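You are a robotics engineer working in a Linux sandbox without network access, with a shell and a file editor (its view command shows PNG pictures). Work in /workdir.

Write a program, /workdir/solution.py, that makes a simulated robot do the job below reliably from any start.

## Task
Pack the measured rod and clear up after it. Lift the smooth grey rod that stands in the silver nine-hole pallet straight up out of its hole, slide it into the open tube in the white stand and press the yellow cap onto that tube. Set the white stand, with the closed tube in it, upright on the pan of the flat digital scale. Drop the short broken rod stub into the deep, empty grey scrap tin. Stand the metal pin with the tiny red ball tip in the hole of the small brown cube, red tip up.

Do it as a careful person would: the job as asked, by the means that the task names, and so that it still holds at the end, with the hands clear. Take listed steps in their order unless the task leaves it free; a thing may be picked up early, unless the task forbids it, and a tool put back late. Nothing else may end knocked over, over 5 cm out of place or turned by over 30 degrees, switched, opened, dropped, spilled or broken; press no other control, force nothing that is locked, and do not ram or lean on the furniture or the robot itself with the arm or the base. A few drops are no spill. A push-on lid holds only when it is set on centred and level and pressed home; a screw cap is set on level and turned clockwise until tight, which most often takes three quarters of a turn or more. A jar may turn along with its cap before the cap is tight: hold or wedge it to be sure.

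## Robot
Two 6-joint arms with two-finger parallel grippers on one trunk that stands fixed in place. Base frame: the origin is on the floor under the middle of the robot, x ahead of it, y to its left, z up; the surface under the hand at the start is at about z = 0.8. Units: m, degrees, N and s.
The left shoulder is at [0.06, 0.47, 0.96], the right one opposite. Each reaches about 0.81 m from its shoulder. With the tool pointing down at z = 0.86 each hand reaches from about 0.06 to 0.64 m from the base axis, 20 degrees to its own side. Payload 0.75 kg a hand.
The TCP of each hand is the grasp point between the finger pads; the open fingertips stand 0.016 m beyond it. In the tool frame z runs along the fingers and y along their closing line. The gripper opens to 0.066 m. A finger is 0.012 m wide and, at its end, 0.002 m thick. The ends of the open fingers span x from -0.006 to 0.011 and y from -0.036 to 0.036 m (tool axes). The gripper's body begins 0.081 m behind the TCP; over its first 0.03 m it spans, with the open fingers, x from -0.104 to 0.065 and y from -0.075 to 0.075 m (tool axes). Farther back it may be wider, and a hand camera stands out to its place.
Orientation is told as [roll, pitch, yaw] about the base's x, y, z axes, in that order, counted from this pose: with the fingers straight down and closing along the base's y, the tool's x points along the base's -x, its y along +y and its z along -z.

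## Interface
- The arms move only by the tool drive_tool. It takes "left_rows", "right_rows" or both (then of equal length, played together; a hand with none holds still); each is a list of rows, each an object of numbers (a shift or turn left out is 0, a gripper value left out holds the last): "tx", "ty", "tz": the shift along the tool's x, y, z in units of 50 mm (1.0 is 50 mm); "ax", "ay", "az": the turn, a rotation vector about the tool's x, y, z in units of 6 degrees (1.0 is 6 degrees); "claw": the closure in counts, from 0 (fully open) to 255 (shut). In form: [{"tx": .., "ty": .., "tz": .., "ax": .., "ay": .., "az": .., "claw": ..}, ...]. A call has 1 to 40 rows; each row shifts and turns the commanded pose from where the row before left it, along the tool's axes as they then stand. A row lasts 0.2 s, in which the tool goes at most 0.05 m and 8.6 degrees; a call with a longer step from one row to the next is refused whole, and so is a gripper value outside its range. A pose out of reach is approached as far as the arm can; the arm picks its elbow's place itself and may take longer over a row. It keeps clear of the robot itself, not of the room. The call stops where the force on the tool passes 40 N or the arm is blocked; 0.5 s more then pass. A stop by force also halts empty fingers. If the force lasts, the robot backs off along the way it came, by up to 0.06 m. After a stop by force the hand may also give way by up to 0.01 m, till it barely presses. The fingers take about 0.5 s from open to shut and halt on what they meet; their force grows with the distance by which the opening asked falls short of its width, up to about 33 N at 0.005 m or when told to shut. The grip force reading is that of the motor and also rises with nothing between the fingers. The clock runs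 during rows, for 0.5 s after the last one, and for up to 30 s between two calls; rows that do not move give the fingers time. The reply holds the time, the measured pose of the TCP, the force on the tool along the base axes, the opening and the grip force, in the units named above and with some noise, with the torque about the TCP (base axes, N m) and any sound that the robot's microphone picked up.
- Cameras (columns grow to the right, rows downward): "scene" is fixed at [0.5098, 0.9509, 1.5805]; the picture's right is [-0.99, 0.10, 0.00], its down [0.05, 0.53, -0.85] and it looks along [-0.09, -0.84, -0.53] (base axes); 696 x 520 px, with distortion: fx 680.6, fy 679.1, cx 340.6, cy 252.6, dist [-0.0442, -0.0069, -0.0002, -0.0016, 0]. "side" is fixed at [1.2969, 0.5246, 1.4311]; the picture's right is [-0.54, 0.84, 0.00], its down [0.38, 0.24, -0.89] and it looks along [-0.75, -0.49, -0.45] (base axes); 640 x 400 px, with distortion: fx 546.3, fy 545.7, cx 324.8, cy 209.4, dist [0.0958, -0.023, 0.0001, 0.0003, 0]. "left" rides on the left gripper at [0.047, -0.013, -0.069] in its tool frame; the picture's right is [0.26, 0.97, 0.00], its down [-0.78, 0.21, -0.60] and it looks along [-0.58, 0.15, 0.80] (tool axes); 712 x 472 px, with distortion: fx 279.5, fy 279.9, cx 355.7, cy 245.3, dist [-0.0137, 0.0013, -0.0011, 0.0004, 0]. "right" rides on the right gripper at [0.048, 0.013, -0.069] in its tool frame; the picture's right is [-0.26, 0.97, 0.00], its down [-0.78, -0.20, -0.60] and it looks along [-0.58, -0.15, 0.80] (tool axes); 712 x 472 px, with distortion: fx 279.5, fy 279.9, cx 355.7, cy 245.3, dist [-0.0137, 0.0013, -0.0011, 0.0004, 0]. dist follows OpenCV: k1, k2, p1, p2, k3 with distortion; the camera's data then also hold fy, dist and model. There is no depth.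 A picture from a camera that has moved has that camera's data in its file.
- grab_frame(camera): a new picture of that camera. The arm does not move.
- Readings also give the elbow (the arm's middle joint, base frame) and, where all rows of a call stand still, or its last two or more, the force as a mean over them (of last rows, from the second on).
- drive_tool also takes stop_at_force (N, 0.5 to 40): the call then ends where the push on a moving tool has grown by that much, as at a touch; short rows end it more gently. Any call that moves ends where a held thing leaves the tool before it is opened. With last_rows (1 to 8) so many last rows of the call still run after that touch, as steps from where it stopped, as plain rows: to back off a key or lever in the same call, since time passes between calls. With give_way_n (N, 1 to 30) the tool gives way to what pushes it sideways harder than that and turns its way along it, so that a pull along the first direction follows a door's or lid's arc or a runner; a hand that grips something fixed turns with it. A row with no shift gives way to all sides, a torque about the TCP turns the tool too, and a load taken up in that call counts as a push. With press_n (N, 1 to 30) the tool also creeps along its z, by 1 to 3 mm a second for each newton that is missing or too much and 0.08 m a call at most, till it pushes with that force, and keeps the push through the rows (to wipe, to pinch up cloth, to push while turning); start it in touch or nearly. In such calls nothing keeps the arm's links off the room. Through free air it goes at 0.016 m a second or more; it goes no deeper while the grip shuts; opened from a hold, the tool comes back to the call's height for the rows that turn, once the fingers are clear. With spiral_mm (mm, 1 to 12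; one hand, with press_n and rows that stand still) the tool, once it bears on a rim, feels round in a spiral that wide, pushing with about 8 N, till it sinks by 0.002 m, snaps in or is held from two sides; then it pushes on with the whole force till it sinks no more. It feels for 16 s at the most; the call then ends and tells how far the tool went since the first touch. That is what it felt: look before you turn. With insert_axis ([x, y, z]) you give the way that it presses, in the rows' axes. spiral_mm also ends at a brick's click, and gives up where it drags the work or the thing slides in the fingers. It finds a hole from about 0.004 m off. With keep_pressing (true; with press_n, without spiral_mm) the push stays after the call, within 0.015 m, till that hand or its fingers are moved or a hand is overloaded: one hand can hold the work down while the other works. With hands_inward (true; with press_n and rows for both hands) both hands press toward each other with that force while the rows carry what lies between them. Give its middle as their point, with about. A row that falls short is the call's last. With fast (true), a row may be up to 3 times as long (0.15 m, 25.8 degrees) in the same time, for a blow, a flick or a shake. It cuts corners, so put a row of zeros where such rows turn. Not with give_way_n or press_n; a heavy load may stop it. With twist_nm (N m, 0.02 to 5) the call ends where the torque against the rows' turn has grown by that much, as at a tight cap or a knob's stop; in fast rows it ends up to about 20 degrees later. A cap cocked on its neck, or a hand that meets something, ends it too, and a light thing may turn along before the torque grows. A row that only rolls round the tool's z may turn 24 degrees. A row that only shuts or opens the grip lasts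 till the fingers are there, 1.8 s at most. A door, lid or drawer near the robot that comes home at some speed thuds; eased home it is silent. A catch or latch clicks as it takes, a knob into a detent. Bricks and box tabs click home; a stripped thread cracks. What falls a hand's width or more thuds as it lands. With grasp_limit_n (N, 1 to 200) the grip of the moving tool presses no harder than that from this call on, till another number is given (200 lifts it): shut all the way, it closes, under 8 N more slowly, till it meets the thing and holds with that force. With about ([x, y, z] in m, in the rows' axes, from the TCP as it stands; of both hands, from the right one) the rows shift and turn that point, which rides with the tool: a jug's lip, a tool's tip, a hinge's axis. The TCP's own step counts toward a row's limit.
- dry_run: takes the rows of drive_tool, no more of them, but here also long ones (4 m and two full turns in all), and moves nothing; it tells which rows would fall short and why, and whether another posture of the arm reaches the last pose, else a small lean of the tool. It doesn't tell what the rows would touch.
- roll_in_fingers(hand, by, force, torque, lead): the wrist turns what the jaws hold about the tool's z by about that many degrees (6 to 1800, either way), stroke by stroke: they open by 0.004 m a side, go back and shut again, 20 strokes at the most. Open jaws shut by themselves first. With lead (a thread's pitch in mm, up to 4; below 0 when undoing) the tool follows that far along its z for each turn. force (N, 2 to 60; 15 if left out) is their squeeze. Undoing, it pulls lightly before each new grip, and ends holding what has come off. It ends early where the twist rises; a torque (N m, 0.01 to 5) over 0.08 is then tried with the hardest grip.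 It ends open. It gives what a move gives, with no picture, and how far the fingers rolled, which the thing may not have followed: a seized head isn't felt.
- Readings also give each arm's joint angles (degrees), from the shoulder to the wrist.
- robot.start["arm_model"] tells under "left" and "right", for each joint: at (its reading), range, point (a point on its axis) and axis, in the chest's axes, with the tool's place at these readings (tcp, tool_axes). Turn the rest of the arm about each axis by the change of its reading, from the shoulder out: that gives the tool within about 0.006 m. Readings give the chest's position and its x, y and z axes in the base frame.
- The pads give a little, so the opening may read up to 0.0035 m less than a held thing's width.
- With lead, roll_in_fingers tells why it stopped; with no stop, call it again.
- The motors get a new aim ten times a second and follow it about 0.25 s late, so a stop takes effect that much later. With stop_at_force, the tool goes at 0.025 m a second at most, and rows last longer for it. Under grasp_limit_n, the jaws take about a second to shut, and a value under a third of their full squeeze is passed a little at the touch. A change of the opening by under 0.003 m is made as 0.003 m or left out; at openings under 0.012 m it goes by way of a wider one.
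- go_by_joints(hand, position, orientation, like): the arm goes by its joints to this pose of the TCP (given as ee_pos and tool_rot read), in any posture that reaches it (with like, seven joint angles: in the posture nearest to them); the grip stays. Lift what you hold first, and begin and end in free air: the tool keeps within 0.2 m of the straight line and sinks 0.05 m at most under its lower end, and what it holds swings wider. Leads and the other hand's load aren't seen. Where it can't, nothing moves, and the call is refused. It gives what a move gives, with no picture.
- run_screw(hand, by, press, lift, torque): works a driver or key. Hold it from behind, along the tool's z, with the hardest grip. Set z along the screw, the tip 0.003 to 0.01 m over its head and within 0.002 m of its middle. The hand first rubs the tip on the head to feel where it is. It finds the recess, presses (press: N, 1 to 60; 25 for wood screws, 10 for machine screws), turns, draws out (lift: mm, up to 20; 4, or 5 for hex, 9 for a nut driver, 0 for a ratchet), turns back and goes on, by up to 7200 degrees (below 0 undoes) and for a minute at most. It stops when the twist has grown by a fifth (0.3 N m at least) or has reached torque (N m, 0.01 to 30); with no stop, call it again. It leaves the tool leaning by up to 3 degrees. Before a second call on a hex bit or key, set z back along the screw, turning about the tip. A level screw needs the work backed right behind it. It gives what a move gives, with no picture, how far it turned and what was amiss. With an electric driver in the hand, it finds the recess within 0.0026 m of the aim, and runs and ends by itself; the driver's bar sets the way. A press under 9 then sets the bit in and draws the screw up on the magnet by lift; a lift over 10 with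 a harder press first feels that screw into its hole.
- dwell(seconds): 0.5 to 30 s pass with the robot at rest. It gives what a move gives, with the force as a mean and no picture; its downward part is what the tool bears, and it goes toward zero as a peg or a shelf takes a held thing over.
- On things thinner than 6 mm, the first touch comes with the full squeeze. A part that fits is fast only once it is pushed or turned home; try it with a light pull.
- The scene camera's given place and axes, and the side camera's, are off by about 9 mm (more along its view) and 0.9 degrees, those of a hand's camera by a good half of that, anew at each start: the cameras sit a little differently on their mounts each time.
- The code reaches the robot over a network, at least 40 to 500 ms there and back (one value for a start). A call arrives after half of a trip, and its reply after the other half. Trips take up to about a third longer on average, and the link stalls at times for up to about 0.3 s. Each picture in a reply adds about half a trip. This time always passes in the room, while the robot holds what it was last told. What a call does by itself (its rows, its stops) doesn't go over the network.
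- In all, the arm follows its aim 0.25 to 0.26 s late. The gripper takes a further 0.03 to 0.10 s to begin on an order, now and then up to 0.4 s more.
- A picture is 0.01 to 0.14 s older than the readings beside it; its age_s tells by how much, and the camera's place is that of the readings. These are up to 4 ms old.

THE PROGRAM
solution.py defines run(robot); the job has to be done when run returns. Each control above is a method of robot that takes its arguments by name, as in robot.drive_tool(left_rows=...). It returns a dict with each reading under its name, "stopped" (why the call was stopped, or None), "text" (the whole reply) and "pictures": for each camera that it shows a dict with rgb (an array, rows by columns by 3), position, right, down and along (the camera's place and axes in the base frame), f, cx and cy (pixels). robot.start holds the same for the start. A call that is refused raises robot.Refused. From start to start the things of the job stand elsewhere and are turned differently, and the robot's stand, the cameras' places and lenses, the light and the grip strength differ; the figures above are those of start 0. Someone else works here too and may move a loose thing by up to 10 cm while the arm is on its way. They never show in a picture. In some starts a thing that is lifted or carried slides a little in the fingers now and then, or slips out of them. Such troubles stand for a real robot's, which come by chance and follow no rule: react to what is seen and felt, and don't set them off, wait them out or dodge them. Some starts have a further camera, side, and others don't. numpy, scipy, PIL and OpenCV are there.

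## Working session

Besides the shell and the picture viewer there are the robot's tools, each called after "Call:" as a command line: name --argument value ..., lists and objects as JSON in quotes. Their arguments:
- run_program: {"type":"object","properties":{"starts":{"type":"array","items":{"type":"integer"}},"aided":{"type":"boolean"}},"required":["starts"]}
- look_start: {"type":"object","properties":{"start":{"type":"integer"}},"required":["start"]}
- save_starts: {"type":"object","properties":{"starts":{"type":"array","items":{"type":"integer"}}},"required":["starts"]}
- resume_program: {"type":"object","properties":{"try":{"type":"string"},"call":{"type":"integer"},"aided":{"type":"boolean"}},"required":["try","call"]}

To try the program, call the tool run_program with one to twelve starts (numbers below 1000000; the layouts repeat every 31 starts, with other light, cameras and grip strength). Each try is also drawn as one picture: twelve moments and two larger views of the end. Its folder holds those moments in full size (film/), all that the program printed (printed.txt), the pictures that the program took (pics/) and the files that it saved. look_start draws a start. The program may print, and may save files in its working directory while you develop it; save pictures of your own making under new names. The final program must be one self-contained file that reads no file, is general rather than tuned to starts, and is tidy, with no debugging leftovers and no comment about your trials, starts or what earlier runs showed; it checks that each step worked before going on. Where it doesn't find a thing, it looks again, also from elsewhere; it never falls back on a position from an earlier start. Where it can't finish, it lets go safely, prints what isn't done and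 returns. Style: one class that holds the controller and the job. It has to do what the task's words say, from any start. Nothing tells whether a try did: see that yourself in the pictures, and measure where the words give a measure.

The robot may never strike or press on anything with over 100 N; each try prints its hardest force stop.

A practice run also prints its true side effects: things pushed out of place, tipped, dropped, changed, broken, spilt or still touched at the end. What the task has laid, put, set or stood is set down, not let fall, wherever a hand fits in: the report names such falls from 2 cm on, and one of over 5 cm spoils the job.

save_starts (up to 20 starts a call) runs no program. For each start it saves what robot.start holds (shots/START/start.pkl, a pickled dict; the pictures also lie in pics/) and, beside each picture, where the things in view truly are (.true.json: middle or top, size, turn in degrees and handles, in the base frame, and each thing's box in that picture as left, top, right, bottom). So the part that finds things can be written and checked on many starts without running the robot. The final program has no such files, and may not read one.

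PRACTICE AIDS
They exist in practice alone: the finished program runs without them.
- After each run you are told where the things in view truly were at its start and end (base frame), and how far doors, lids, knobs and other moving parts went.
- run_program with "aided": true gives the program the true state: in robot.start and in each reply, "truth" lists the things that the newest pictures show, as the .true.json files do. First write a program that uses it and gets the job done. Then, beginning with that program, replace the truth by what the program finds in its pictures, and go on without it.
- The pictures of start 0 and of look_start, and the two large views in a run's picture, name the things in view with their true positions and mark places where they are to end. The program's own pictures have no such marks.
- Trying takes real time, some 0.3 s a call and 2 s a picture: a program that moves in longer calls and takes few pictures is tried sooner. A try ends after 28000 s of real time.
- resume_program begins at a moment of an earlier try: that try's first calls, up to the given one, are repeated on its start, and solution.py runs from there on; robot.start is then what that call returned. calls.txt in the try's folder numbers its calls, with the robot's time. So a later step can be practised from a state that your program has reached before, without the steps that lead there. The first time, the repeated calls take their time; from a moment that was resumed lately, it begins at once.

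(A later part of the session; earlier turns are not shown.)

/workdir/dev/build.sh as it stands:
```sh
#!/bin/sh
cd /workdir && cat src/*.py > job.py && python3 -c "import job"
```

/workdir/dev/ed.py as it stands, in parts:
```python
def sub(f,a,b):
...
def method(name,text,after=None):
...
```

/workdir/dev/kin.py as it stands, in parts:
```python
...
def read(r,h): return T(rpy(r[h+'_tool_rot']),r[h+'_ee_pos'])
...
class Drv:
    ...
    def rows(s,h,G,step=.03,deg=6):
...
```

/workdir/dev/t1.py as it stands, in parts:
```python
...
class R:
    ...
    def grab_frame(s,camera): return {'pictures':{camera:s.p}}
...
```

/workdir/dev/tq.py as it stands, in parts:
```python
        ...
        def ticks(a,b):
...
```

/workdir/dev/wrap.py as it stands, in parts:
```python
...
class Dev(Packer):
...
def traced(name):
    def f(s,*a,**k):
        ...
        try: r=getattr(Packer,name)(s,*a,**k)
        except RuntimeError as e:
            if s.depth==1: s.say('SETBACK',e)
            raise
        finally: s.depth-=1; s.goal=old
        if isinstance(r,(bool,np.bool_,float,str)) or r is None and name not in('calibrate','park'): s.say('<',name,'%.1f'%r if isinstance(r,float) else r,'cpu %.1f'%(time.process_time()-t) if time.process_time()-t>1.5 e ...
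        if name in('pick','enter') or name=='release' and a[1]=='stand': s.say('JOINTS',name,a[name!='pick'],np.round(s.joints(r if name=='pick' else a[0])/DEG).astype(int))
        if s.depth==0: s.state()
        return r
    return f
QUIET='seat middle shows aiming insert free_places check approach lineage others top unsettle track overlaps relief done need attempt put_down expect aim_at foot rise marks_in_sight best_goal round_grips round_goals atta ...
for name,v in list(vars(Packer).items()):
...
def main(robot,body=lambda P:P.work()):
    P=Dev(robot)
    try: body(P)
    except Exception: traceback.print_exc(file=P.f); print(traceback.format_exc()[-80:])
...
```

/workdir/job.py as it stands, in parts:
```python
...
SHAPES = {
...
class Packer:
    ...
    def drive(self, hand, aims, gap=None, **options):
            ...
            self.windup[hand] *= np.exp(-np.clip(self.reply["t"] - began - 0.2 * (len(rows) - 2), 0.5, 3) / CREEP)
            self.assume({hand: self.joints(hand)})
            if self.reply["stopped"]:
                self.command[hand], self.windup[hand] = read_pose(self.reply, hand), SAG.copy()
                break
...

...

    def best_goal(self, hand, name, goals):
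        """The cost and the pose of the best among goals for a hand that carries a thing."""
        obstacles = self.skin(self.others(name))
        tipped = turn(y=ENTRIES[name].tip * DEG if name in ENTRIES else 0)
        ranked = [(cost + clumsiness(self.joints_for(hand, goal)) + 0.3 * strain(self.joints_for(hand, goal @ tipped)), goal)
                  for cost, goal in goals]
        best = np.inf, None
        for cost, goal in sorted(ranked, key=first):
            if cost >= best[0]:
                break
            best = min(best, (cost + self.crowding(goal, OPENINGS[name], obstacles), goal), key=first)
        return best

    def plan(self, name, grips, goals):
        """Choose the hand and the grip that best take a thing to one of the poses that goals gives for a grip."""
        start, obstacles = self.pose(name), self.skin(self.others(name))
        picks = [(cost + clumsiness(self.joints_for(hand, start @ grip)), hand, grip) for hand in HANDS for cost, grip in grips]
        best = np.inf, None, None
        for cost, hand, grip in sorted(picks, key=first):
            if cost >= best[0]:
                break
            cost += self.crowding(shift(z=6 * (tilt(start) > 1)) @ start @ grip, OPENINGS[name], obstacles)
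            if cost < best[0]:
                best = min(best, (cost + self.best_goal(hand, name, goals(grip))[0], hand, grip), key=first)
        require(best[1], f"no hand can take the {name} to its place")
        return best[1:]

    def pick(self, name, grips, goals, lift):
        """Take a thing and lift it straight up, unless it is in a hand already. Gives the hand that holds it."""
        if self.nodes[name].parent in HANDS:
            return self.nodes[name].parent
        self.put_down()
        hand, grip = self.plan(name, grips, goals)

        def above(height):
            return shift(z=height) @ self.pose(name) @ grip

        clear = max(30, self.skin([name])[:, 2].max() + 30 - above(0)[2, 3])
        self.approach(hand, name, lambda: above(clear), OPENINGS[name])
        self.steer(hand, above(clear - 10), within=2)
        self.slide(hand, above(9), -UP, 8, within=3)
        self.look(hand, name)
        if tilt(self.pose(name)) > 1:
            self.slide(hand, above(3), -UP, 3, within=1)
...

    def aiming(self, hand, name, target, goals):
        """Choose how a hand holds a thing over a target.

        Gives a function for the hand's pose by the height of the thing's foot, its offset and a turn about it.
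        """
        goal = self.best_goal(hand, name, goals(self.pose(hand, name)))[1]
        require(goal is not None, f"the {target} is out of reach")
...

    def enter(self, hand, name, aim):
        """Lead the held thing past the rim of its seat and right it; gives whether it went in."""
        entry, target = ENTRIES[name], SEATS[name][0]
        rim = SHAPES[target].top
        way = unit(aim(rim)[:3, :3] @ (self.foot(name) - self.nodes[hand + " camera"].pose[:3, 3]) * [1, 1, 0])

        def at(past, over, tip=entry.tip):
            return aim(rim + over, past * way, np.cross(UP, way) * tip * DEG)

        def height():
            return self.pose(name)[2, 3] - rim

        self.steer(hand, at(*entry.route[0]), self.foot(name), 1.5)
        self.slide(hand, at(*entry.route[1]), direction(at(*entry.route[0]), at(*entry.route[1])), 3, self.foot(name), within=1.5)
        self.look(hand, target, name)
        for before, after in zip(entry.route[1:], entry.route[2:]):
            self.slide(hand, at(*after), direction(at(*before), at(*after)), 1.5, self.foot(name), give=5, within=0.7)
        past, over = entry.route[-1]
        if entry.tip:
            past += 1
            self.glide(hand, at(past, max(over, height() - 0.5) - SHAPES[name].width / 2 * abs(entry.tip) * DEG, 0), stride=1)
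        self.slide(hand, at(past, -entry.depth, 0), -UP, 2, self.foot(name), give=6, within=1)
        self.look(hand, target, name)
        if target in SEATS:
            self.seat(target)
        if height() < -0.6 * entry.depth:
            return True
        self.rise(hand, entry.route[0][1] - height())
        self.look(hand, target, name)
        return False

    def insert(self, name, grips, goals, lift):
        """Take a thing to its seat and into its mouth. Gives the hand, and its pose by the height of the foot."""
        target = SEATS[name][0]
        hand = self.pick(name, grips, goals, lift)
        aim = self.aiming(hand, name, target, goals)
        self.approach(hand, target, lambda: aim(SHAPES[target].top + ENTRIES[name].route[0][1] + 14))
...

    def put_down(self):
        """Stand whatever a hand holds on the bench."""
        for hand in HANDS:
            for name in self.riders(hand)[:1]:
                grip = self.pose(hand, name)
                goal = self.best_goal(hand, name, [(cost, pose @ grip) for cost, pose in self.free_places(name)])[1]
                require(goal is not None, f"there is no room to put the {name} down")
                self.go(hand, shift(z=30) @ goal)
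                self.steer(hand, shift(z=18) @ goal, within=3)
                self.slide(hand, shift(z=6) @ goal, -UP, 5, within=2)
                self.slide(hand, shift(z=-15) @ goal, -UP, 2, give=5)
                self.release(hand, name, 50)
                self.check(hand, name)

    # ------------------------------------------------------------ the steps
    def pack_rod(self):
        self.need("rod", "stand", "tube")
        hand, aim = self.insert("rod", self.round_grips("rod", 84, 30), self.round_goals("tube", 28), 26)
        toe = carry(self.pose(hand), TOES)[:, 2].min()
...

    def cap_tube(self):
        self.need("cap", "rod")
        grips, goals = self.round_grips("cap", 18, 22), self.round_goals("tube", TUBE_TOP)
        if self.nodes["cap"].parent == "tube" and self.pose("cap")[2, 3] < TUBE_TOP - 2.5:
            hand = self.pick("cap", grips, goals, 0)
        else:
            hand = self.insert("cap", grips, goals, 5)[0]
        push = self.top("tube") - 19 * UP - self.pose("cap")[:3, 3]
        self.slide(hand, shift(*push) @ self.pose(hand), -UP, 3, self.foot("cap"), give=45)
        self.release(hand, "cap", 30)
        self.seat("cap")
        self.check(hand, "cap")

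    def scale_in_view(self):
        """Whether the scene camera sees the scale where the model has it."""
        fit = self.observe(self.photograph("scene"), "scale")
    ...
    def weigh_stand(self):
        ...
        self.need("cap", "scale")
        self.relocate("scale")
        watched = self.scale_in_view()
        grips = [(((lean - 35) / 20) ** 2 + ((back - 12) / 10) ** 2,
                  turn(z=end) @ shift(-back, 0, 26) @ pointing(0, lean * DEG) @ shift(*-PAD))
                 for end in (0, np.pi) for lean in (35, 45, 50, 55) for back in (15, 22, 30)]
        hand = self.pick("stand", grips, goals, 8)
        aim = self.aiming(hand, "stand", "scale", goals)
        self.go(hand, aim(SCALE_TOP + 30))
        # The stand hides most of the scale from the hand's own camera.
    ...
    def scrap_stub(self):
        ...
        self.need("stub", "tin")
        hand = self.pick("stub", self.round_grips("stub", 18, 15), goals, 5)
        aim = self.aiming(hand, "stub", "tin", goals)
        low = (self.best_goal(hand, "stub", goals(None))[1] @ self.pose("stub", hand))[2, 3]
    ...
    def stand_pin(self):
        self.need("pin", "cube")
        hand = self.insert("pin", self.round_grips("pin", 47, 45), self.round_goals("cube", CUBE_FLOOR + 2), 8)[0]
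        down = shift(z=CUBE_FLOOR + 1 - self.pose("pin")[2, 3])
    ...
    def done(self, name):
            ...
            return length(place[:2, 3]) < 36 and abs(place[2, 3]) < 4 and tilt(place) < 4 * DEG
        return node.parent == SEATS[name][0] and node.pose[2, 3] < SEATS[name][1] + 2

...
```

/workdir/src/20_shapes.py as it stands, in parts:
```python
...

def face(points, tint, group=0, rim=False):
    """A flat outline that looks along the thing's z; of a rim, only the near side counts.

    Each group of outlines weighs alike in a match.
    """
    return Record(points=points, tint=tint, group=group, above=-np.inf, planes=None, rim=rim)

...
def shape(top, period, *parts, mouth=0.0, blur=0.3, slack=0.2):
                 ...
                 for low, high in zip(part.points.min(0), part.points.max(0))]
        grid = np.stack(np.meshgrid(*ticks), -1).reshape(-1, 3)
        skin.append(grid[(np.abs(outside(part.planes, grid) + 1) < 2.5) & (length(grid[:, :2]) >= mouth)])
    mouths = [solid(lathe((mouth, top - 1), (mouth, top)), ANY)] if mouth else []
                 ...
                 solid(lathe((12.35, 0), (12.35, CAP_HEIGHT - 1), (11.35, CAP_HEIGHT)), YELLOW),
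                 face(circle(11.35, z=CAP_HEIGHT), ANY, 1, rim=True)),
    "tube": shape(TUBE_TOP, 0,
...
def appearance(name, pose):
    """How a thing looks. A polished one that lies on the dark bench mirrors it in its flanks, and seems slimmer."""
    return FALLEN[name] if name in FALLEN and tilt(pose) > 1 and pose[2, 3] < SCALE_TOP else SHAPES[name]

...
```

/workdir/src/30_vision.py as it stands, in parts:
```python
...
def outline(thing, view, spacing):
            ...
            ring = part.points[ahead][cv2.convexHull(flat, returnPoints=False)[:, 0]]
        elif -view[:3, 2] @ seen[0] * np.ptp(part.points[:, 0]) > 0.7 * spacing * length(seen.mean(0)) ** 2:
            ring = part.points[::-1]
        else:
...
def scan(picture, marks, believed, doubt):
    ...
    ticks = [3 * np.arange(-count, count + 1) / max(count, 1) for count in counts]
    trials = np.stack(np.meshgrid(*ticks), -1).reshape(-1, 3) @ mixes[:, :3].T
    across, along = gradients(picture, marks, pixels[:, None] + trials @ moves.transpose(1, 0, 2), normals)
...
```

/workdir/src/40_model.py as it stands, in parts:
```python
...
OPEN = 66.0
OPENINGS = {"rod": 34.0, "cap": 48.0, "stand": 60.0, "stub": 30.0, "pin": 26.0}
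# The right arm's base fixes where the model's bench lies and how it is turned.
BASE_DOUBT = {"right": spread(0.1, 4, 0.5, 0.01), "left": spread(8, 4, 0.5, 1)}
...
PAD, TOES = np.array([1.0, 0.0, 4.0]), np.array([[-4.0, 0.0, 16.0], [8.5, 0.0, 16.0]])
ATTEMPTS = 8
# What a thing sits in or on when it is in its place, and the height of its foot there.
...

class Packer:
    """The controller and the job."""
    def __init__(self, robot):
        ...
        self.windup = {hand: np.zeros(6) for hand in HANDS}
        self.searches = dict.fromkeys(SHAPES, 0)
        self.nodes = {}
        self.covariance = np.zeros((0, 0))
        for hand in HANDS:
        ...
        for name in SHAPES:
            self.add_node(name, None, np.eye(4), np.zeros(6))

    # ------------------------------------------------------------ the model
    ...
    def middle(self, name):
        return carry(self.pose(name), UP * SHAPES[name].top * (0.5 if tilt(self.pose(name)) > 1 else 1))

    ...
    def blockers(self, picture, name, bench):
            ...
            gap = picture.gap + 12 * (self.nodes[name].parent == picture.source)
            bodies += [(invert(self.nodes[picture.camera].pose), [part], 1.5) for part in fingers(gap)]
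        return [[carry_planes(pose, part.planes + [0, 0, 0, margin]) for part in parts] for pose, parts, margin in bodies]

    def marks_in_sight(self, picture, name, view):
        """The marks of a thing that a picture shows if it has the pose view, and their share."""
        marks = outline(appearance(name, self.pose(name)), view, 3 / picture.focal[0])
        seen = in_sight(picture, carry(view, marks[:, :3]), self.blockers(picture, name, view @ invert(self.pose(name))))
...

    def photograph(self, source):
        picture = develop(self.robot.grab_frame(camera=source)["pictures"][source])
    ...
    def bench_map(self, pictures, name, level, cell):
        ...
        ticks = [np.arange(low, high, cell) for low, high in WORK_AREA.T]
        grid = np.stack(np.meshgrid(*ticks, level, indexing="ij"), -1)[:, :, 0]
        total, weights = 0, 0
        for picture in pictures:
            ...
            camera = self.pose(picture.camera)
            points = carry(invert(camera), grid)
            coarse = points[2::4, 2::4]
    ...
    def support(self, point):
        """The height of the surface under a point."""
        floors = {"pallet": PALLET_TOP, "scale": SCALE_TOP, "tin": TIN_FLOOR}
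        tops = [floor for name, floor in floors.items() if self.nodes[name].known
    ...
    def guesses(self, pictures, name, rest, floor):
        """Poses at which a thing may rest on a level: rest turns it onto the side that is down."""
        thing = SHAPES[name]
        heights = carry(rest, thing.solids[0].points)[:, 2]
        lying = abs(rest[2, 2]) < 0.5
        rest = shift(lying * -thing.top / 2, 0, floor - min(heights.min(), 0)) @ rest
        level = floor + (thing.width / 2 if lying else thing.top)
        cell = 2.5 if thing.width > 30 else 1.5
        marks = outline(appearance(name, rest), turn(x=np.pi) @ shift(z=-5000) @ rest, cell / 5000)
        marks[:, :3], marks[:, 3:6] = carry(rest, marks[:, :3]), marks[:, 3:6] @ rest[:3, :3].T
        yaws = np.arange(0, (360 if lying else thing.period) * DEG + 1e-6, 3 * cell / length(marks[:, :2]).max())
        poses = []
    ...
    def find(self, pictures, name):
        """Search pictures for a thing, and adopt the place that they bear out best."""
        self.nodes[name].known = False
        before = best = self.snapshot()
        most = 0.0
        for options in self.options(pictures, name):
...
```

```bash
cd /workdir/dev && rm -rf /tmp/src_019 && cp -r ../src /tmp/src_019 && cat > /tmp/e2.py <<'EOF'
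from ed import *
# ---- shapes: the cap's bore
sub(20,'''def face(points, tint, group=0, rim=False):
    """A flat outline that looks along the thing's z; of a rim, only the near side counts.

    Each group of outlines weighs alike in a match.
    """
    return Record(points=points, tint=tint, group=group, above=-np.inf, planes=None, rim=rim)''','''def face(points, tint, group=0, rim=False, facing=1):
    """A flat outline that faces along the thing's z or against it; of a rim, only the near side counts.

    Each group of outlines weighs alike in a match.
    """
    return Record(points=points, tint=tint, group=group, above=-np.inf, planes=None, rim=rim, facing=facing)''')
sub(20,'''face(circle(11.35, z=CAP_HEIGHT), ANY, 1, rim=True)),''','''face(circle(11.35, z=CAP_HEIGHT), ANY, 1, rim=True),
                 face(circle(9.7), DARK, 1, facing=-1)),''')
sub(30,'''elif -view[:3, 2] @ seen[0] * np.ptp(part.points[:, 0]) > 0.7 * spacing * length(seen.mean(0)) ** 2:
            ring = part.points[::-1]''','''elif -part.facing * view[:3, 2] @ seen[0] * np.ptp(part.points[:, 0]) > 0.7 * spacing * length(seen[0]) ** 2:
            ring = part.points[::-part.facing]''')
method('appearance','''
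def resting(name, rest, floor):
    """The pose of a thing on a level, with its middle over the origin; rest turns it onto the side that is down."""
    lowest = min(carry(rest, SHAPES[name].solids[0].points)[:, 2].min(), 0)
    return shift(-rest[0, 2] * SHAPES[name].top / 2, 0, floor - lowest) @ rest
''',after='appearance')
method('tilt','''
def lies(pose):
    return abs(pose[2, 2]) < 0.3
''',after='tilt')
sub(20,"tilt(pose) > 1 and pose","lies(pose) and pose")
method('spread','''
def grid(*ticks):
    """All combinations of the ticks, as rows."""
    return np.stack(np.meshgrid(*ticks, indexing="ij"), -1).reshape(-1, len(ticks))
''',after='spread')
sub(20,'''        grid = np.stack(np.meshgrid(*ticks), -1).reshape(-1, 3)
        skin.append(grid[(np.abs(outside(part.planes, grid) + 1) < 2.5) & (length(grid[:, :2]) >= mouth)])''','''        points = grid(*ticks)
        skin.append(points[(np.abs(outside(part.planes, points) + 1) < 2.5) & (length(points[:, :2]) >= mouth)])''')
sub(30,"trials = np.stack(np.meshgrid(*ticks), -1).reshape(-1, 3) @","trials = grid(*ticks) @")

# ---- tables
s=open('/workdir/src/40_model.py').read()
a=s.index('ATTEMPTS = 8'); b=s.index('class Packer')
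s=s[:a]+'''ATTEMPTS = 10
# Where each thing is to go, and how wide the fingers open for it.
TARGETS = {"rod": "tube", "cap": "tube", "stand": "scale", "stub": "tin", "pin": "cube"}
OPENINGS = {"rod": 34.0, "cap": 48.0, "stand": 60.0, "stub": 30.0, "pin": 26.0}
# The heights over its foot at which a round thing can be gripped, the best one first, and the hand's best lean to it.
HOLDS = {
    "rod": Record(heights=(84, 92, 72, 50, 28, 12), lean=30),
    "cap": Record(heights=(18, 13), lean=22),
    "stub": Record(heights=(18, 12), lean=None),
    "pin": Record(heights=(44, 54, 63, 30, 12), lean=45),
}
# What a thing sits in or on when it is in its place, and the height of its foot there.
SEATS = {"tube": ("stand", 0.0), "rod": ("tube", TUBE_FLOOR), "cap": ("tube", CAP_HOME), "pin": ("cube", CUBE_FLOOR)}
# A thing enters its seat tipped by some degrees, so that one edge catches first, and about along the camera's line of
# sight, on which its place is known least. Its foot's route and end are in (mm past the middle, mm over the rim).
ENTRIES = {
    "rod": Record(tip=0, route=[(-8, 22), (-3.6, 10), (1.3, -4)], end=(1, -11)),
    "cap": Record(tip=-16, route=[(-1, 25), (-1.5, 12), (-4.5, 6), (-2, 1.2), (3, -0.5)], end=(0, -5.5)),
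    "pin": Record(tip=19, route=[(-15, 21), (-7.5, 10), (-3, 3.5), (1.7, -1.5)], end=(2.2, -11)),
}
SURVEY = [(460, -330), (460, -450), (330, -330), (460, -200), (340, -100), (580, -130), (560, 30), (400, 100)]
UPRIGHT, LYING, UPSIDE_DOWN = turn(), turn(y=np.pi / 2), turn(y=np.pi)
# The ways in which the small things may rest, each with the height of what they rest on.
RESTS = {
    "rod": [(LYING, floor) for floor in (0.0, SCALE_TOP, PALLET_TOP)] + [(UPRIGHT, 0.0), (UPRIGHT, PALLET_TOP)],
    "pin": [(LYING, floor) for floor in (PALLET_TOP, 0.0, SCALE_TOP)] + [(UPRIGHT, 0.0)],
    "cap": [(rest, floor) for floor in (0.0, SCALE_TOP, STAND_TOP) for rest in (UPRIGHT, LYING, UPSIDE_DOWN)],
    "stub": [(rest, floor) for floor in (0.0, TIN_FLOOR, SCALE_TOP) for rest in (UPRIGHT, LYING)],
    "stand": [(UPRIGHT, floor) for floor in (0.0, SCALE_TOP)],
    "tube": [],
}


'''+s[b:]
s=s.replace('OPENINGS = {"rod": 34.0, "cap": 48.0, "stand": 60.0, "stub": 30.0, "pin": 26.0}\n# The right','# The right')
open('/workdir/src/40_model.py','w').write(s)
sub(40,'''        self.searches = dict.fromkeys(SHAPES, 0)
''','''        self.searches = dict.fromkeys(SHAPES, 0)
        self.presses, self.snapped = 0, False
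''')
sub(40,'''            self.add_node(name, None, np.eye(4), np.zeros(6))
''','''            self.add_node(name, None, shift(*WORK_AREA.mean(0)), np.zeros(6))
        self.lenses = {hand: self.label(develop(robot.start["pictures"][hand]), hand) for hand in HANDS}
''')
method('photograph','''
    def label(self, picture, source):
        """Note on a picture where it was taken from."""
        picture.source, picture.camera, picture.joints = source, source + " camera", {}
        picture.eye = self.pose(picture.camera)[:3, 3]
        if source in HANDS:
            picture.joints, picture.gap = {source: self.joints(source)}, self.gap(source)
        return picture

    def photograph(self, source):
        return self.label(develop(self.robot.grab_frame(camera=source)["pictures"][source]), source)
''')
sub(40,"(0.5 if tilt(self.pose(name)) > 1 else 1)","(0.5 if tilt(self.pose(name)) > 0.3 else 1)")
sub(40,'''for part in fingers(gap)]
''','''for part in fingers(gap)]
        else:
            bodies += [(bench @ self.pose(hand), [part], 5) for hand in HANDS for part in fingers(self.gap(hand)) + PALM]
''')
sub(40,'''        grid = np.stack(np.meshgrid(*ticks, level, indexing="ij"), -1)[:, :, 0]
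''','''        cells = grid(*ticks, level).reshape(len(ticks[0]), -1, 3)
''')
sub(40,"carry(invert(camera), grid)","carry(invert(camera), cells)")
sub(40,'''floors = {"pallet": PALLET_TOP, "scale": SCALE_TOP, "tin": TIN_FLOOR}''','''floors = {"pallet": PALLET_TOP, "stand": STAND_TOP, "scale": SCALE_TOP, "tin": TIN_FLOOR}''')
sub(40,'''        thing = SHAPES[name]
        heights = carry(rest, thing.solids[0].points)[:, 2]
        lying = abs(rest[2, 2]) < 0.5
        rest = shift(lying * -thing.top / 2, 0, floor - min(heights.min(), 0)) @ rest
        level = floor + (thing.width / 2 if lying else thing.top)
''','''        thing, rest = SHAPES[name], resting(name, rest, floor)
        level = floor + (thing.width / 2 if lies(rest) else thing.top)
''')
sub(40,"(360 if lying else","(360 if lies(rest) else")

# ---- moving
sub(50,'''            self.assume({hand: self.joints(hand)})
            if self.reply["stopped"]:''','''            self.assume({hand: self.joints(hand)})
            self.snapped |= "snap" in self.reply.get("heard", "")
            if self.reply["stopped"]:''')
sub(50,'''                self.nodes[name].known = False
                raise RuntimeError(f"the {name} slipped''','''                self.nodes[name].known = False
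                self.drive(hand, [], OPENINGS[name])
                raise RuntimeError(f"the {name} slipped''')
method('look_at','''
    def lookers(self):
        """The hands whose cameras may go and look; while one carries a thing, the other stays out of its way."""
        return [hand for hand in HANDS if self.riders(hand)] or HANDS

    def look_from(self, hand, pose, *watched):
        self.go(hand, pose, None if self.riders(hand) else OPEN)
        return self.look(hand, *watched)

    def look_at(self, point, distance, earlier=(), watched=(), hands=None):
        """A list with a picture of a point from another side than the earlier ones; empty if none can be taken."""
        views = []
        for hand in hands or self.lookers():
            for cost, pose in self.viewpoints(hand, point, distance):
                camera = pose @ self.nodes[hand + " camera"].pose
                cost += sum(4 * np.exp(-length(camera[:3, 3] - old.eye) / 70) for old in earlier)
                cost -= sum(6 * self.marks_in_sight(self.lenses[hand], name, invert(camera) @ self.pose(name))[1]
                            for name in watched)
                views.append((cost + length((pose - self.pose(hand))[:3, 3]) / 400, hand, pose))
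        return [self.look_from(*min(views, key=first)[1:], *watched)] if views else []
''')
method('search','''
    def sweep(self, name):
        """Yields pictures, each of which uncovers the most of the places that a thing may have got to."""
        cells = np.array([[*place, self.support(place) + 5] for place in grid(*map(np.arange, *WORK_AREA, (20, 20)))])
        odds = np.exp(-length(cells[:, :2] - self.middle(name)[:2]) / 80)
        views = []
        for hand, place in itertools.product(self.lookers(), grid(*map(np.linspace, *WORK_AREA, (5, 8)), 0)):
            for cost, pose in self.viewpoints(hand, place, 290 - 50 * self.searches[name]):
                lens, bench = self.lenses[hand], invert(pose @ self.nodes[hand + " camera"].pose)
                points = carry(bench, cells)
                gain = in_sight(lens, points, self.blockers(lens, name, bench)) * np.minimum(330 / length(points), 1) ** 5
                views.append(Record(hand=hand, pose=pose, gain=gain, liking=np.exp(-0.05 * cost)))
        while views:
            view = max(views, key=lambda each: each.liking * each.gain @ odds)
            odds *= 1 - 0.7 * view.gain
            views = [other for other in views if length((other.pose - view.pose)[:3, 3]) > 70]
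            yield self.look_from(view.hand, view.pose)

    def search(self, name):
        """Look for a thing around the place where it last was, and on all over the bench; check a find from close by."""
        require(self.searches[name] < 2, f"the {name} was not found")
        sweep, pictures = self.sweep(name), []
        for count in (4, 3, 4, 5, 0):
            self.nodes[name].known = False
            pictures += itertools.islice(sweep, count)
            if self.find(pictures, name):
                close = []
                for distance in (190, 220, 250):
                    close += self.look_at(self.middle(name), distance, close, [name])
                    if sum(picture.fits[name].match - 0.5 for picture in close if name in picture.fits) > 0.52:
                        return
                pictures += close
        self.nodes[name].known = False
        self.searches[name] += 1
        raise RuntimeError(f"the {name} was not found")
''')
method('approach','''
    def watch(self, hand, name):
        """Look again at a thing that a hand is close to, and at what the hand holds."""
        held = self.riders(hand)[:1]
        fits = self.look(hand, name, *held).fits
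        for each in [name] + held:
            matches = [fits[part].match for part in self.lineage(each) if part in fits]
            require(max(matches, default=1) > 0.4, f"the {each} is not where it was")
''',after='approach')

# ---- handling
method('round_grips','''
    def round_grips(self, name):
        """The grips on a round thing as it rests, each with the pose of the hand in the thing's axes."""
        pose, thing, heights = self.pose(name), SHAPES[name], HOLDS[name].heights
        floor = carry(pose, thing.solids[0].points)[:, 2].min()
        if abs(pose[2, 2]) > 0.95:
            heights = [heights[0] if pose[2, 2] > 0 else thing.top - heights[0]]
            angles = grid(range(0, 360, 15), 0, range(5, 55, 5)) * DEG
        else:
            angles = grid(np.arctan2(pose[1, 2], pose[0, 2]) / DEG + [0, 180], range(-24, 25, 12), range(-55, 60, 5)) * DEG
        grips = []
        for height, (heading, roll, lean), gap in itertools.product(heights, angles, (OPENINGS[name], thing.width + 9)):
            hand = shift(*carry(pose, height * UP)) @ turn(z=heading) @ turn(x=roll) @ pointing(0, lean) @ shift(*-PAD)
            # Close to the floor, a thing is taken with the very tips of the fingers.
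            sunk = floor + 1 + abs(roll) * gap / 2 - carry(hand, TOES)[:, 2].min()
            grips.append(Record(pose=invert(pose) @ hand @ shift(z=min(0, sunk / hand[2, 2])), height=height, gap=gap,
                                cost=lean ** 2 + 30 * roll ** 2 + 2 * (gap < OPENINGS[name])))
        return grips

    def apt_grips(self, name):
        """Those of the grips with which a round thing can be brought into its seat."""
        hold, grips = HOLDS[name], self.round_grips(name)
        for grip in grips if hold.lean else []:
            lean = np.arctan2(-grip.pose[2, 0], -grip.pose[2, 2]) / DEG
            grip.cost += ((lean - hold.lean) / 15) ** 2 + ((grip.height - hold.heights[0]) / 10) ** 2
        return [grip for grip in grips if grip.cost < 13 and grip.height > hold.heights[0] - 13]
''')
method('round_goals','''
    def round_goals(self, name, height):
        """For a grip: a cost and the hand's poses (upright and tipped) with the thing's foot at a height in its seat."""
        def goals(grip):
            poses = [shift(*self.top(TARGETS[name])[:2], height) @ turn(z=yaw * DEG) @ grip for yaw in range(0, 360, 15)]
            return [(0, pose, pose @ shift(z=-15) @ turn(y=ENTRIES[name].tip * DEG)) for pose in poses]

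        return goals

    def resting_goals(self, name):
        """The same for setting a thing down on the bare bench, between the other things and toward its target."""
        obstacles = KDTree(self.skin(self.others(name))[:, :2])
        corners = [self.pose(other)[:2, 3] for other in self.others(name) if self.nodes[other].parent is None]
        places = [place for ends in itertools.combinations(corners, 2) for place in np.linspace(*ends, 13)]
        places = np.reshape([place for place in places if self.support(place) == 0], (-1, 2))
        rests = []
        for rest, yaw in itertools.product([UPRIGHT] if name == "stand" else [UPRIGHT, LYING], range(0, 360, 30)):
            pose = turn(z=yaw * DEG) @ resting(name, rest, 6)
            rooms = obstacles.query(places[:, None] + carry(pose, SHAPES[name].skin[::3])[:, :2])[0].min(1)
            # A thing that has to lie is handiest with its top toward the robot.
            costs = 200 / rooms + length(places - self.top(TARGETS[name])[:2]) / 70 + lies(pose) * (5 + 3 * pose[0, 2])
            rests += [(costs[best], shift(*places[best]) @ pose) for best in np.argsort(costs)[:40:13] if rooms[best] > 10]
        return lambda grip: [(cost, pose @ turn(z=-np.arctan2(grip[1, 2], grip[0, 2])) @ grip) for cost, pose in rests]
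''')
method('best_goal','''
    def best_goal(self, hand, name, goals):
        """The cost and the pose of the best among goals for a hand that carries a thing."""
        obstacles = self.skin(self.others(name))
        ranked = [(cost + max(clumsiness(self.joints_for(hand, pose)) for pose in poses), poses) for cost, *poses in goals]
        best = np.inf, None
        for cost, poses in sorted(ranked, key=first):
            if cost >= best[0]:
                break
            cost += max(self.crowding(pose, OPENINGS[name], obstacles) for pose in poses)
            best = min(best, (cost, poses[0]), key=first)
        return best
''')
method('plan','''
    def plan(self, name, grips, goals):
        """Choose the hand and the grip that best take a thing to one of its goals. Where none can, the hand is None."""
        start, obstacles = self.pose(name), self.skin(self.others(name))
        picks = [(grip.cost + clumsiness(self.joints_for(hand, start @ grip.pose)), hand, grip)
                 for hand in HANDS for grip in grips]
        best, weighed = Record(cost=np.inf, hand=None), 0
        for cost, hand, grip in sorted(picks, key=first):
            if cost >= best.cost or weighed > 100:
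                break
            cost += self.crowding(shift(z=3 * lies(start)) @ start @ grip.pose, grip.gap, obstacles)
            if cost < best.cost:
                cost += self.best_goal(hand, name, goals(grip.pose))[0]
                weighed += cost < np.inf
            if cost < best.cost:
                best = Record(cost=cost, hand=hand, grip=grip)
        return best

    def apt_plan(self, name, goals):
        """The plan for a round thing; of a rod that lies, either end may become the top."""
        plan = self.plan(name, self.apt_grips(name), goals)
        if name == "rod" and lies(self.pose(name)):
            before = self.snapshot()
            self.put(name, None, self.pose(name) @ shift(z=ROD_LENGTH) @ UPSIDE_DOWN, spread(1.5, 0.5, 0.5, 2))
            reverse = self.plan(name, self.apt_grips(name), goals)
            if reverse.cost < plan.cost:
                return reverse
            self.restore(before)
        return plan
''')
method('pick','''
    def pick(self, name, plan, lift):
        """Take a thing and lift it straight up. Gives the hand that holds it."""
        require(plan.hand, f"no hand can take the {name}")
        hand, grip = plan.hand, plan.grip

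        def above(height):
            return shift(z=height) @ self.pose(name) @ grip.pose

        clear = max(30, self.skin([name])[:, 2].max() + 30 - above(0)[2, 3])
        self.approach(hand, name, lambda: above(clear), grip.gap)
        self.steer(hand, above(clear - 10), within=2)
        self.slide(hand, above(9), -UP, 8, within=3)
        self.watch(hand, name)
        if lies(self.pose(name)):
            self.slide(hand, above(3), -UP, 3, within=1)
            reached = self.slide(hand, above(-4), -UP, 1.5, give=3) < 7
            # Fingers that close on a slant have to keep bearing down, to stay on the floor.
            if abs(self.pose(hand)[2, 1]) < 0.1:
                self.relax(hand)
        else:
            reached = self.slide(hand, above(0), -UP, 3, give=10, within=1) < 3
        require(reached, f"the fingers did not get down to the {name}")
        self.drive(hand, [], 0)
        if not -4 < self.gap(hand) - SHAPES[name].width < 2:
            self.drive(hand, [], grip.gap)
            raise RuntimeError(f"the fingers missed the {name}")
        self.centre_in_hand(hand, name)
        self.look(hand)
        require(self.rise(hand, lift), f"the {name} did not come up")
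        return hand

    def take(self, name, goals, lift):
        """Pick up a round thing, unless it is held already. One that lies too awkwardly is set down anew instead."""
        if self.nodes[name].parent not in HANDS:
            self.put_down()
            plan = self.apt_plan(name, goals)
            if not plan.hand:
                self.pick(name, self.plan(name, self.round_grips(name), self.resting_goals(name)), lift)
                self.put_down()
                raise RuntimeError(f"the {name} had to be set down anew for a better grip")
            self.pick(name, plan, lift)
        return self.nodes[name].parent
''')
sub(60,'''    def aiming(self, hand, name, target, goals):
        """Choose how a hand holds a thing over a target.

        Gives a function for the hand's pose by the height of the thing's foot, its offset and a turn about it.
        """
        goal =''','''    def aiming(self, hand, name, goals):
        """Choose how a hand holds a thing over its target.

        Gives a function for the hand's pose by the height of the thing's foot, its offset and a turn about it.
        """
        target = TARGETS[name]
        goal =''')
method('enter','''
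    def enter(self, hand, name, aim):
        """Lead the held thing past the rim of its seat and right it; gives whether it went in."""
        entry, target = ENTRIES[name], TARGETS[name]
        rim = SHAPES[target].top
        way = unit(aim(rim)[:3, :3] @ (self.foot(name) - self.nodes[hand + " camera"].pose[:3, 3]) * [1, 1, 0])

        def at(past, over, tip=entry.tip):
            return aim(rim + over, past * way, np.cross(UP, way) * tip * DEG)

        def lead(before, after, stride, **limits):
            self.slide(hand, at(*after), direction(at(*before), at(*after)), stride, self.foot(name), **limits)

        def height():
            return self.pose(name)[2, 3] - rim

        self.steer(hand, at(*entry.route[0]), self.foot(name), 1.5)
        lead(*entry.route[:2], 3, within=1.5)
        self.watch(hand, target)
        for before, after in zip(entry.route[1:], entry.route[2:]):
            lead(before, after, 1.5, give=5, within=0.7)
        if entry.tip:
            past, over = entry.route[-1]
            edge = max(over, height() - 0.5) - SHAPES[name].width / 2 * abs(entry.tip) * DEG
            self.glide(hand, at(past + 1, edge, 0), stride=1)
        self.slide(hand, at(*entry.end, 0), -UP, 2, self.foot(name), give=9, within=1)
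        self.watch(hand, target)
        if target in SEATS:
            self.seat(target)
        if height() < 0.6 * entry.end[1]:
            return True
        self.rise(hand, entry.route[0][1] - height())
        self.watch(hand, target)
        return False
''')
sub(60,'''    def insert(self, name, grips, goals, lift):''','''    def insert(self, name, goals, lift):''')
sub(60,'''        target = SEATS[name][0]
        hand = self.pick(name, grips, goals, lift)
        aim = self.aiming(hand, name, target, goals)''','''        target = TARGETS[name]
        hand = self.take(name, goals, lift)
        aim = self.aiming(hand, name, goals)''')
method('free_places','')
method('put_down','''
    def put_down(self):
        """Set whatever a hand holds down on the bench."""
        for hand in HANDS:
            for name in self.riders(hand)[:1]:
                goal = self.best_goal(hand, name, self.resting_goals(name)(self.pose(hand, name)))[1]
                require(goal is not None, f"there is no room to put the {name} down")
                self.go(hand, shift(z=25) @ goal)
                self.steer(hand, shift(z=12) @ goal, within=3)
                self.slide(hand, goal, -UP, 5, within=2)
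                self.slide(hand, shift(z=-20) @ goal, -UP, 2, give=5)
                self.release(hand, name, 50)
                self.check(hand, name)
''')
sub(60,'''self.insert("rod", self.round_grips("rod", 84, 30), self.round_goals("tube", 28), 26)''','''self.insert("rod", self.round_goals("rod", 28), 26)''')
method('cap_tube','''
    def cap_tube(self):
        self.need("cap", "rod")
        goals = self.round_goals("cap", TUBE_TOP)
        if self.nodes["cap"].parent == "tube" and self.pose("cap")[2, 3] < TUBE_TOP - 2.5:
            hand = self.take("cap", goals, 0)
        else:
            hand = self.insert("cap", goals, 5)[0]
        push = self.top("tube") - 19 * UP - self.pose("cap")[:3, 3]
        self.slide(hand, shift(*push) @ self.pose(hand), -UP, 3, self.foot("cap"), give=45)
        self.presses += 1
        self.release(hand, "cap", 30)
        self.seat("cap")
        self.check(hand, "cap")
''')
sub(60,'''        self.relocate("scale")
        watched = self.scale_in_view()
        grips = [(((lean - 35) / 20) ** 2 + ((back - 12) / 10) ** 2,
                  turn(z=end) @ shift(-back, 0, 26) @ pointing(0, lean * DEG) @ shift(*-PAD))
                 for end in (0, np.pi) for lean in (35, 45, 50, 55) for back in (15, 22, 30)]
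        hand = self.pick("stand", grips, goals, 8)
        aim = self.aiming(hand, "stand", "scale", goals)''','''        self.relocate("scale")
        self.park("left")
        watched = self.scale_in_view()
        grips = [Record(pose=turn(z=end) @ shift(-back, 0, 26) @ pointing(0, lean * DEG) @ shift(*-PAD),
                        gap=OPENINGS["stand"], cost=((lean - 35) / 20) ** 2 + ((back - 12) / 10) ** 2)
                 for end in (0, np.pi) for lean in (35, 45, 50, 55) for back in (15, 22, 30)]
        hand = self.pick("stand", self.plan("stand", grips, goals), 8)
        aim = self.aiming(hand, "stand", goals)''')
sub(60,'''        hand = self.pick("stub", self.round_grips("stub", 18, 15), goals, 5)
        aim = self.aiming(hand, "stub", "tin", goals)''','''        hand = self.take("stub", goals, 5)
        aim = self.aiming(hand, "stub", goals)''')
sub(60,'''self.insert("pin", self.round_grips("pin", 47, 45), self.round_goals("cube", CUBE_FLOOR + 2), 8)[0]''','''self.insert("pin", self.round_goals("pin", CUBE_FLOOR + 5), 8)[0]''')
sub(60,'''        return node.parent == SEATS[name][0] and node.pose[2, 3] < SEATS[name][1] + 2''','''        fast = name != "cap" or self.snapped or self.presses >= 3
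        return fast and node.parent == SEATS[name][0] and node.pose[2, 3] < SEATS[name][1] + 2''')
method('work','''
    def withdraw(self):
        self.put_down()
        for hand in HANDS:
            self.park(hand)

    def work(self):
        """Do the steps, look over the packed tube, and make good in a second round what is still amiss."""
        self.attempt(self.survey)
        for last_round in (False, True):
            for name, step in (("rod", self.pack_rod), ("cap", self.cap_tube), ("stand", self.weigh_stand)):
                if not self.attempt(step, name):
                    break
            self.attempt(self.scrap_stub, "stub")
            self.attempt(self.stand_pin, "pin")
            if self.done("stand") and not last_round:
                self.attempt(lambda: self.relocate("cap"))
        self.attempt(self.withdraw)
        for name, target in TARGETS.items():
            if not self.done(name):
                print(f"Not done: the {name} has not been seen in its place at the {target}.")
''')
method('attempt','''
    def attempt(self, step, name=None):
        """Carry out a step until it has got a thing to its place, or else until it has run through once.

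        After every three setbacks, what is in hand is set down and taken anew.
        """
        for count in range(ATTEMPTS):
            if self.done(name):
                break
            try:
                if count % 3 == 0:
                    self.put_down()
                step()
                if name is None:
                    break
            except (RuntimeError, self.robot.Refused) as setback:
                print(f"Setback: {setback}.")
        return self.done(name)
''')
f='/workdir/dev/wrap.py'
sub(f,"QUIET='","QUIET='label lookers look_from sweep watch apt_grips apt_plan resting_goals take withdraw relax ")
sub(f,"        if s.depth==0: s.state()","        if name=='plan': s.say('JOINTS plan',a[0],r.hand and r.hand[0],'%.1f'%r.cost,*(['h%s g%d rel%.0f roll%.0f'%(getattr(r.grip,'height',''),r.grip.gap,np.arctan2(-r.grip.pose[2,0],-r.grip.pose[2,2])/DEG,(s.pose(a[0])@r.grip.pose)[2,1]/DEG)] if r.hand else []),'%.0fs'%(time.process_time()-t))\n        if s.depth==0: s.state()")
sub(f,"    P=Dev(robot)\n","    P=Dev(robot); job.print=lambda m:P.say('SETBACK',m[9:]) if m.startswith('Setback') else print(m[:20])\n")
sub(f,"""        except RuntimeError as e:
            if s.depth==1: s.say('SETBACK',e)
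            raise
""","")
EOF
./py /tmp/e2.py && ./build.sh && ./fk 7 27 8;  grep SETBACK /tmp/fake/log.txt
```

```text
7: plan rod r 5.2 h84 g34 rel40 roll0 1s pick rod [ 34 23 86 -33 41 54] enter rod [ 33 39 56 11 46 -17] enter rod [ 33 39 57 11 46 -17] plan cap r 7.5 h18 g48 rel35 roll0 1s pick cap [ 55 45 72 -40 57 91] enter cap [36 45 56 -5 45 8] plan cap r 7.0 h18 g48 rel40 roll0 0s pick cap [36 41 65 -7 34 11] plan cap r 7.0 h18 g48 rel40 roll0 0s pick cap [36 41 65 -7 34 11] plan stand r 21.4 h g60 rel50 roll0 0s tilt 29.0 release stand [ 41 33 85 60 42 -89] plan stand l 9.6 h g60 rel35 roll-0 0s pick stand [-40 32 86 -39 45 75] tilt 5.8 release stand [-37 41 57 6 47 -10] plan stub l 9.3 h18 g30 rel50 roll0 1s pick stub [-55 55 61 49 26 -63] plan pin r 10.6 h44 g26 rel60 roll-12 0s pick pin [ 41 44 61 -3
27: plan rod r 2.4 h84 g34 rel25 roll0 2s pick rod [ 6 -2 115 -4 42 8] enter rod [ 24 9 99 -13 50 31] plan cap r 2.7 h18 g48 rel10 roll0 1s pick cap [ 34 13 123 -12 39 58] enter cap [21 20 91 -4 59 23] plan cap r 1.5 h18 g48 rel15 roll0 1s pick cap [22 18 97 -7 52 26] plan cap r 1.5 h18 g48 rel15 roll-0 1s pick cap [22 18 97 -7 52 26] plan stand r 7.3 h g60 rel35 roll-0 0s release stand [ 51 3 123 -43 56 107] plan stand r 3.3 h g60 rel35 roll-0 0s pick stand [ 49 9 125 -48 50 111] release stand [ 43 23 89 -33 47 62] plan stub r 6.8 h18 g30 rel5 roll0 3s pick stub [ 47 20 110 2 45 -14] plan pin r 6.0 h54 g26 rel45 roll0 0s pick pin [ 29 21 109 -39 79 -43] enter pin [ 44 15 116 -30 85 147] t 0.0 c
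8: plan rod r 2.4 h84 g34 rel25 roll0 1s pick rod [19 11 98 -3 46 6] enter rod [ 27 27 72 9 57 -21] enter rod [ 27 27 72 8 57 -20] enter rod [ 27 27 72 9 57 -21] plan cap r 2.9 h18 g48 rel20 roll0 1s pick cap [ 48 31 94 -25 54 93] enter cap [30 33 73 0 54 0] plan cap r 1.9 h18 g48 rel20 roll0 0s pick cap [30 32 74 0 54 0] plan cap r 1.9 h18 g48 rel20 roll-0 0s pick cap [30 32 74 0 54 0] plan stand r 8.2 h g60 rel35 roll-0 0s release stand [ 56 24 91 -38 67 102] plan stand r 5.9 h g60 rel35 roll-0 0s pick stand [ 54 28 93 -41 62 105] tilt 8.6 release stand [ 42 37 65 -10 44 17] plan stub l 7.1 h18 g30 rel25 roll0 5s pick stub [-52 43 73 -5 40 11] plan pin r 6.1 h44 g26 rel50 roll0 0s pick pin [ 
233 SETBACK the stand did not come up./workdir/job.py:1280: RuntimeWarning: divide by zero encountered in divide
  costs = 200 / rooms + length(places - self.top(TARGETS[name])[:2]) / 70 + lies(pose) * (5 + 3 * pose[0, 2])
/workdir/job.py:1280: RuntimeWarning: divide by zero encountered in divide
  costs = 200 / rooms + length(places - self.top(TARGETS[name])[:2]) / 70 + lies(pose) * (5 + 3 * pose[0, 2])
/workdir/job.py:1280: RuntimeWarning: divide by zero encountered in divide
  costs = 200 / rooms + length(places - self.top(TARGETS[name])[:2]) / 70 + lies(pose) * (5 + 3 * pose[0, 2])
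```

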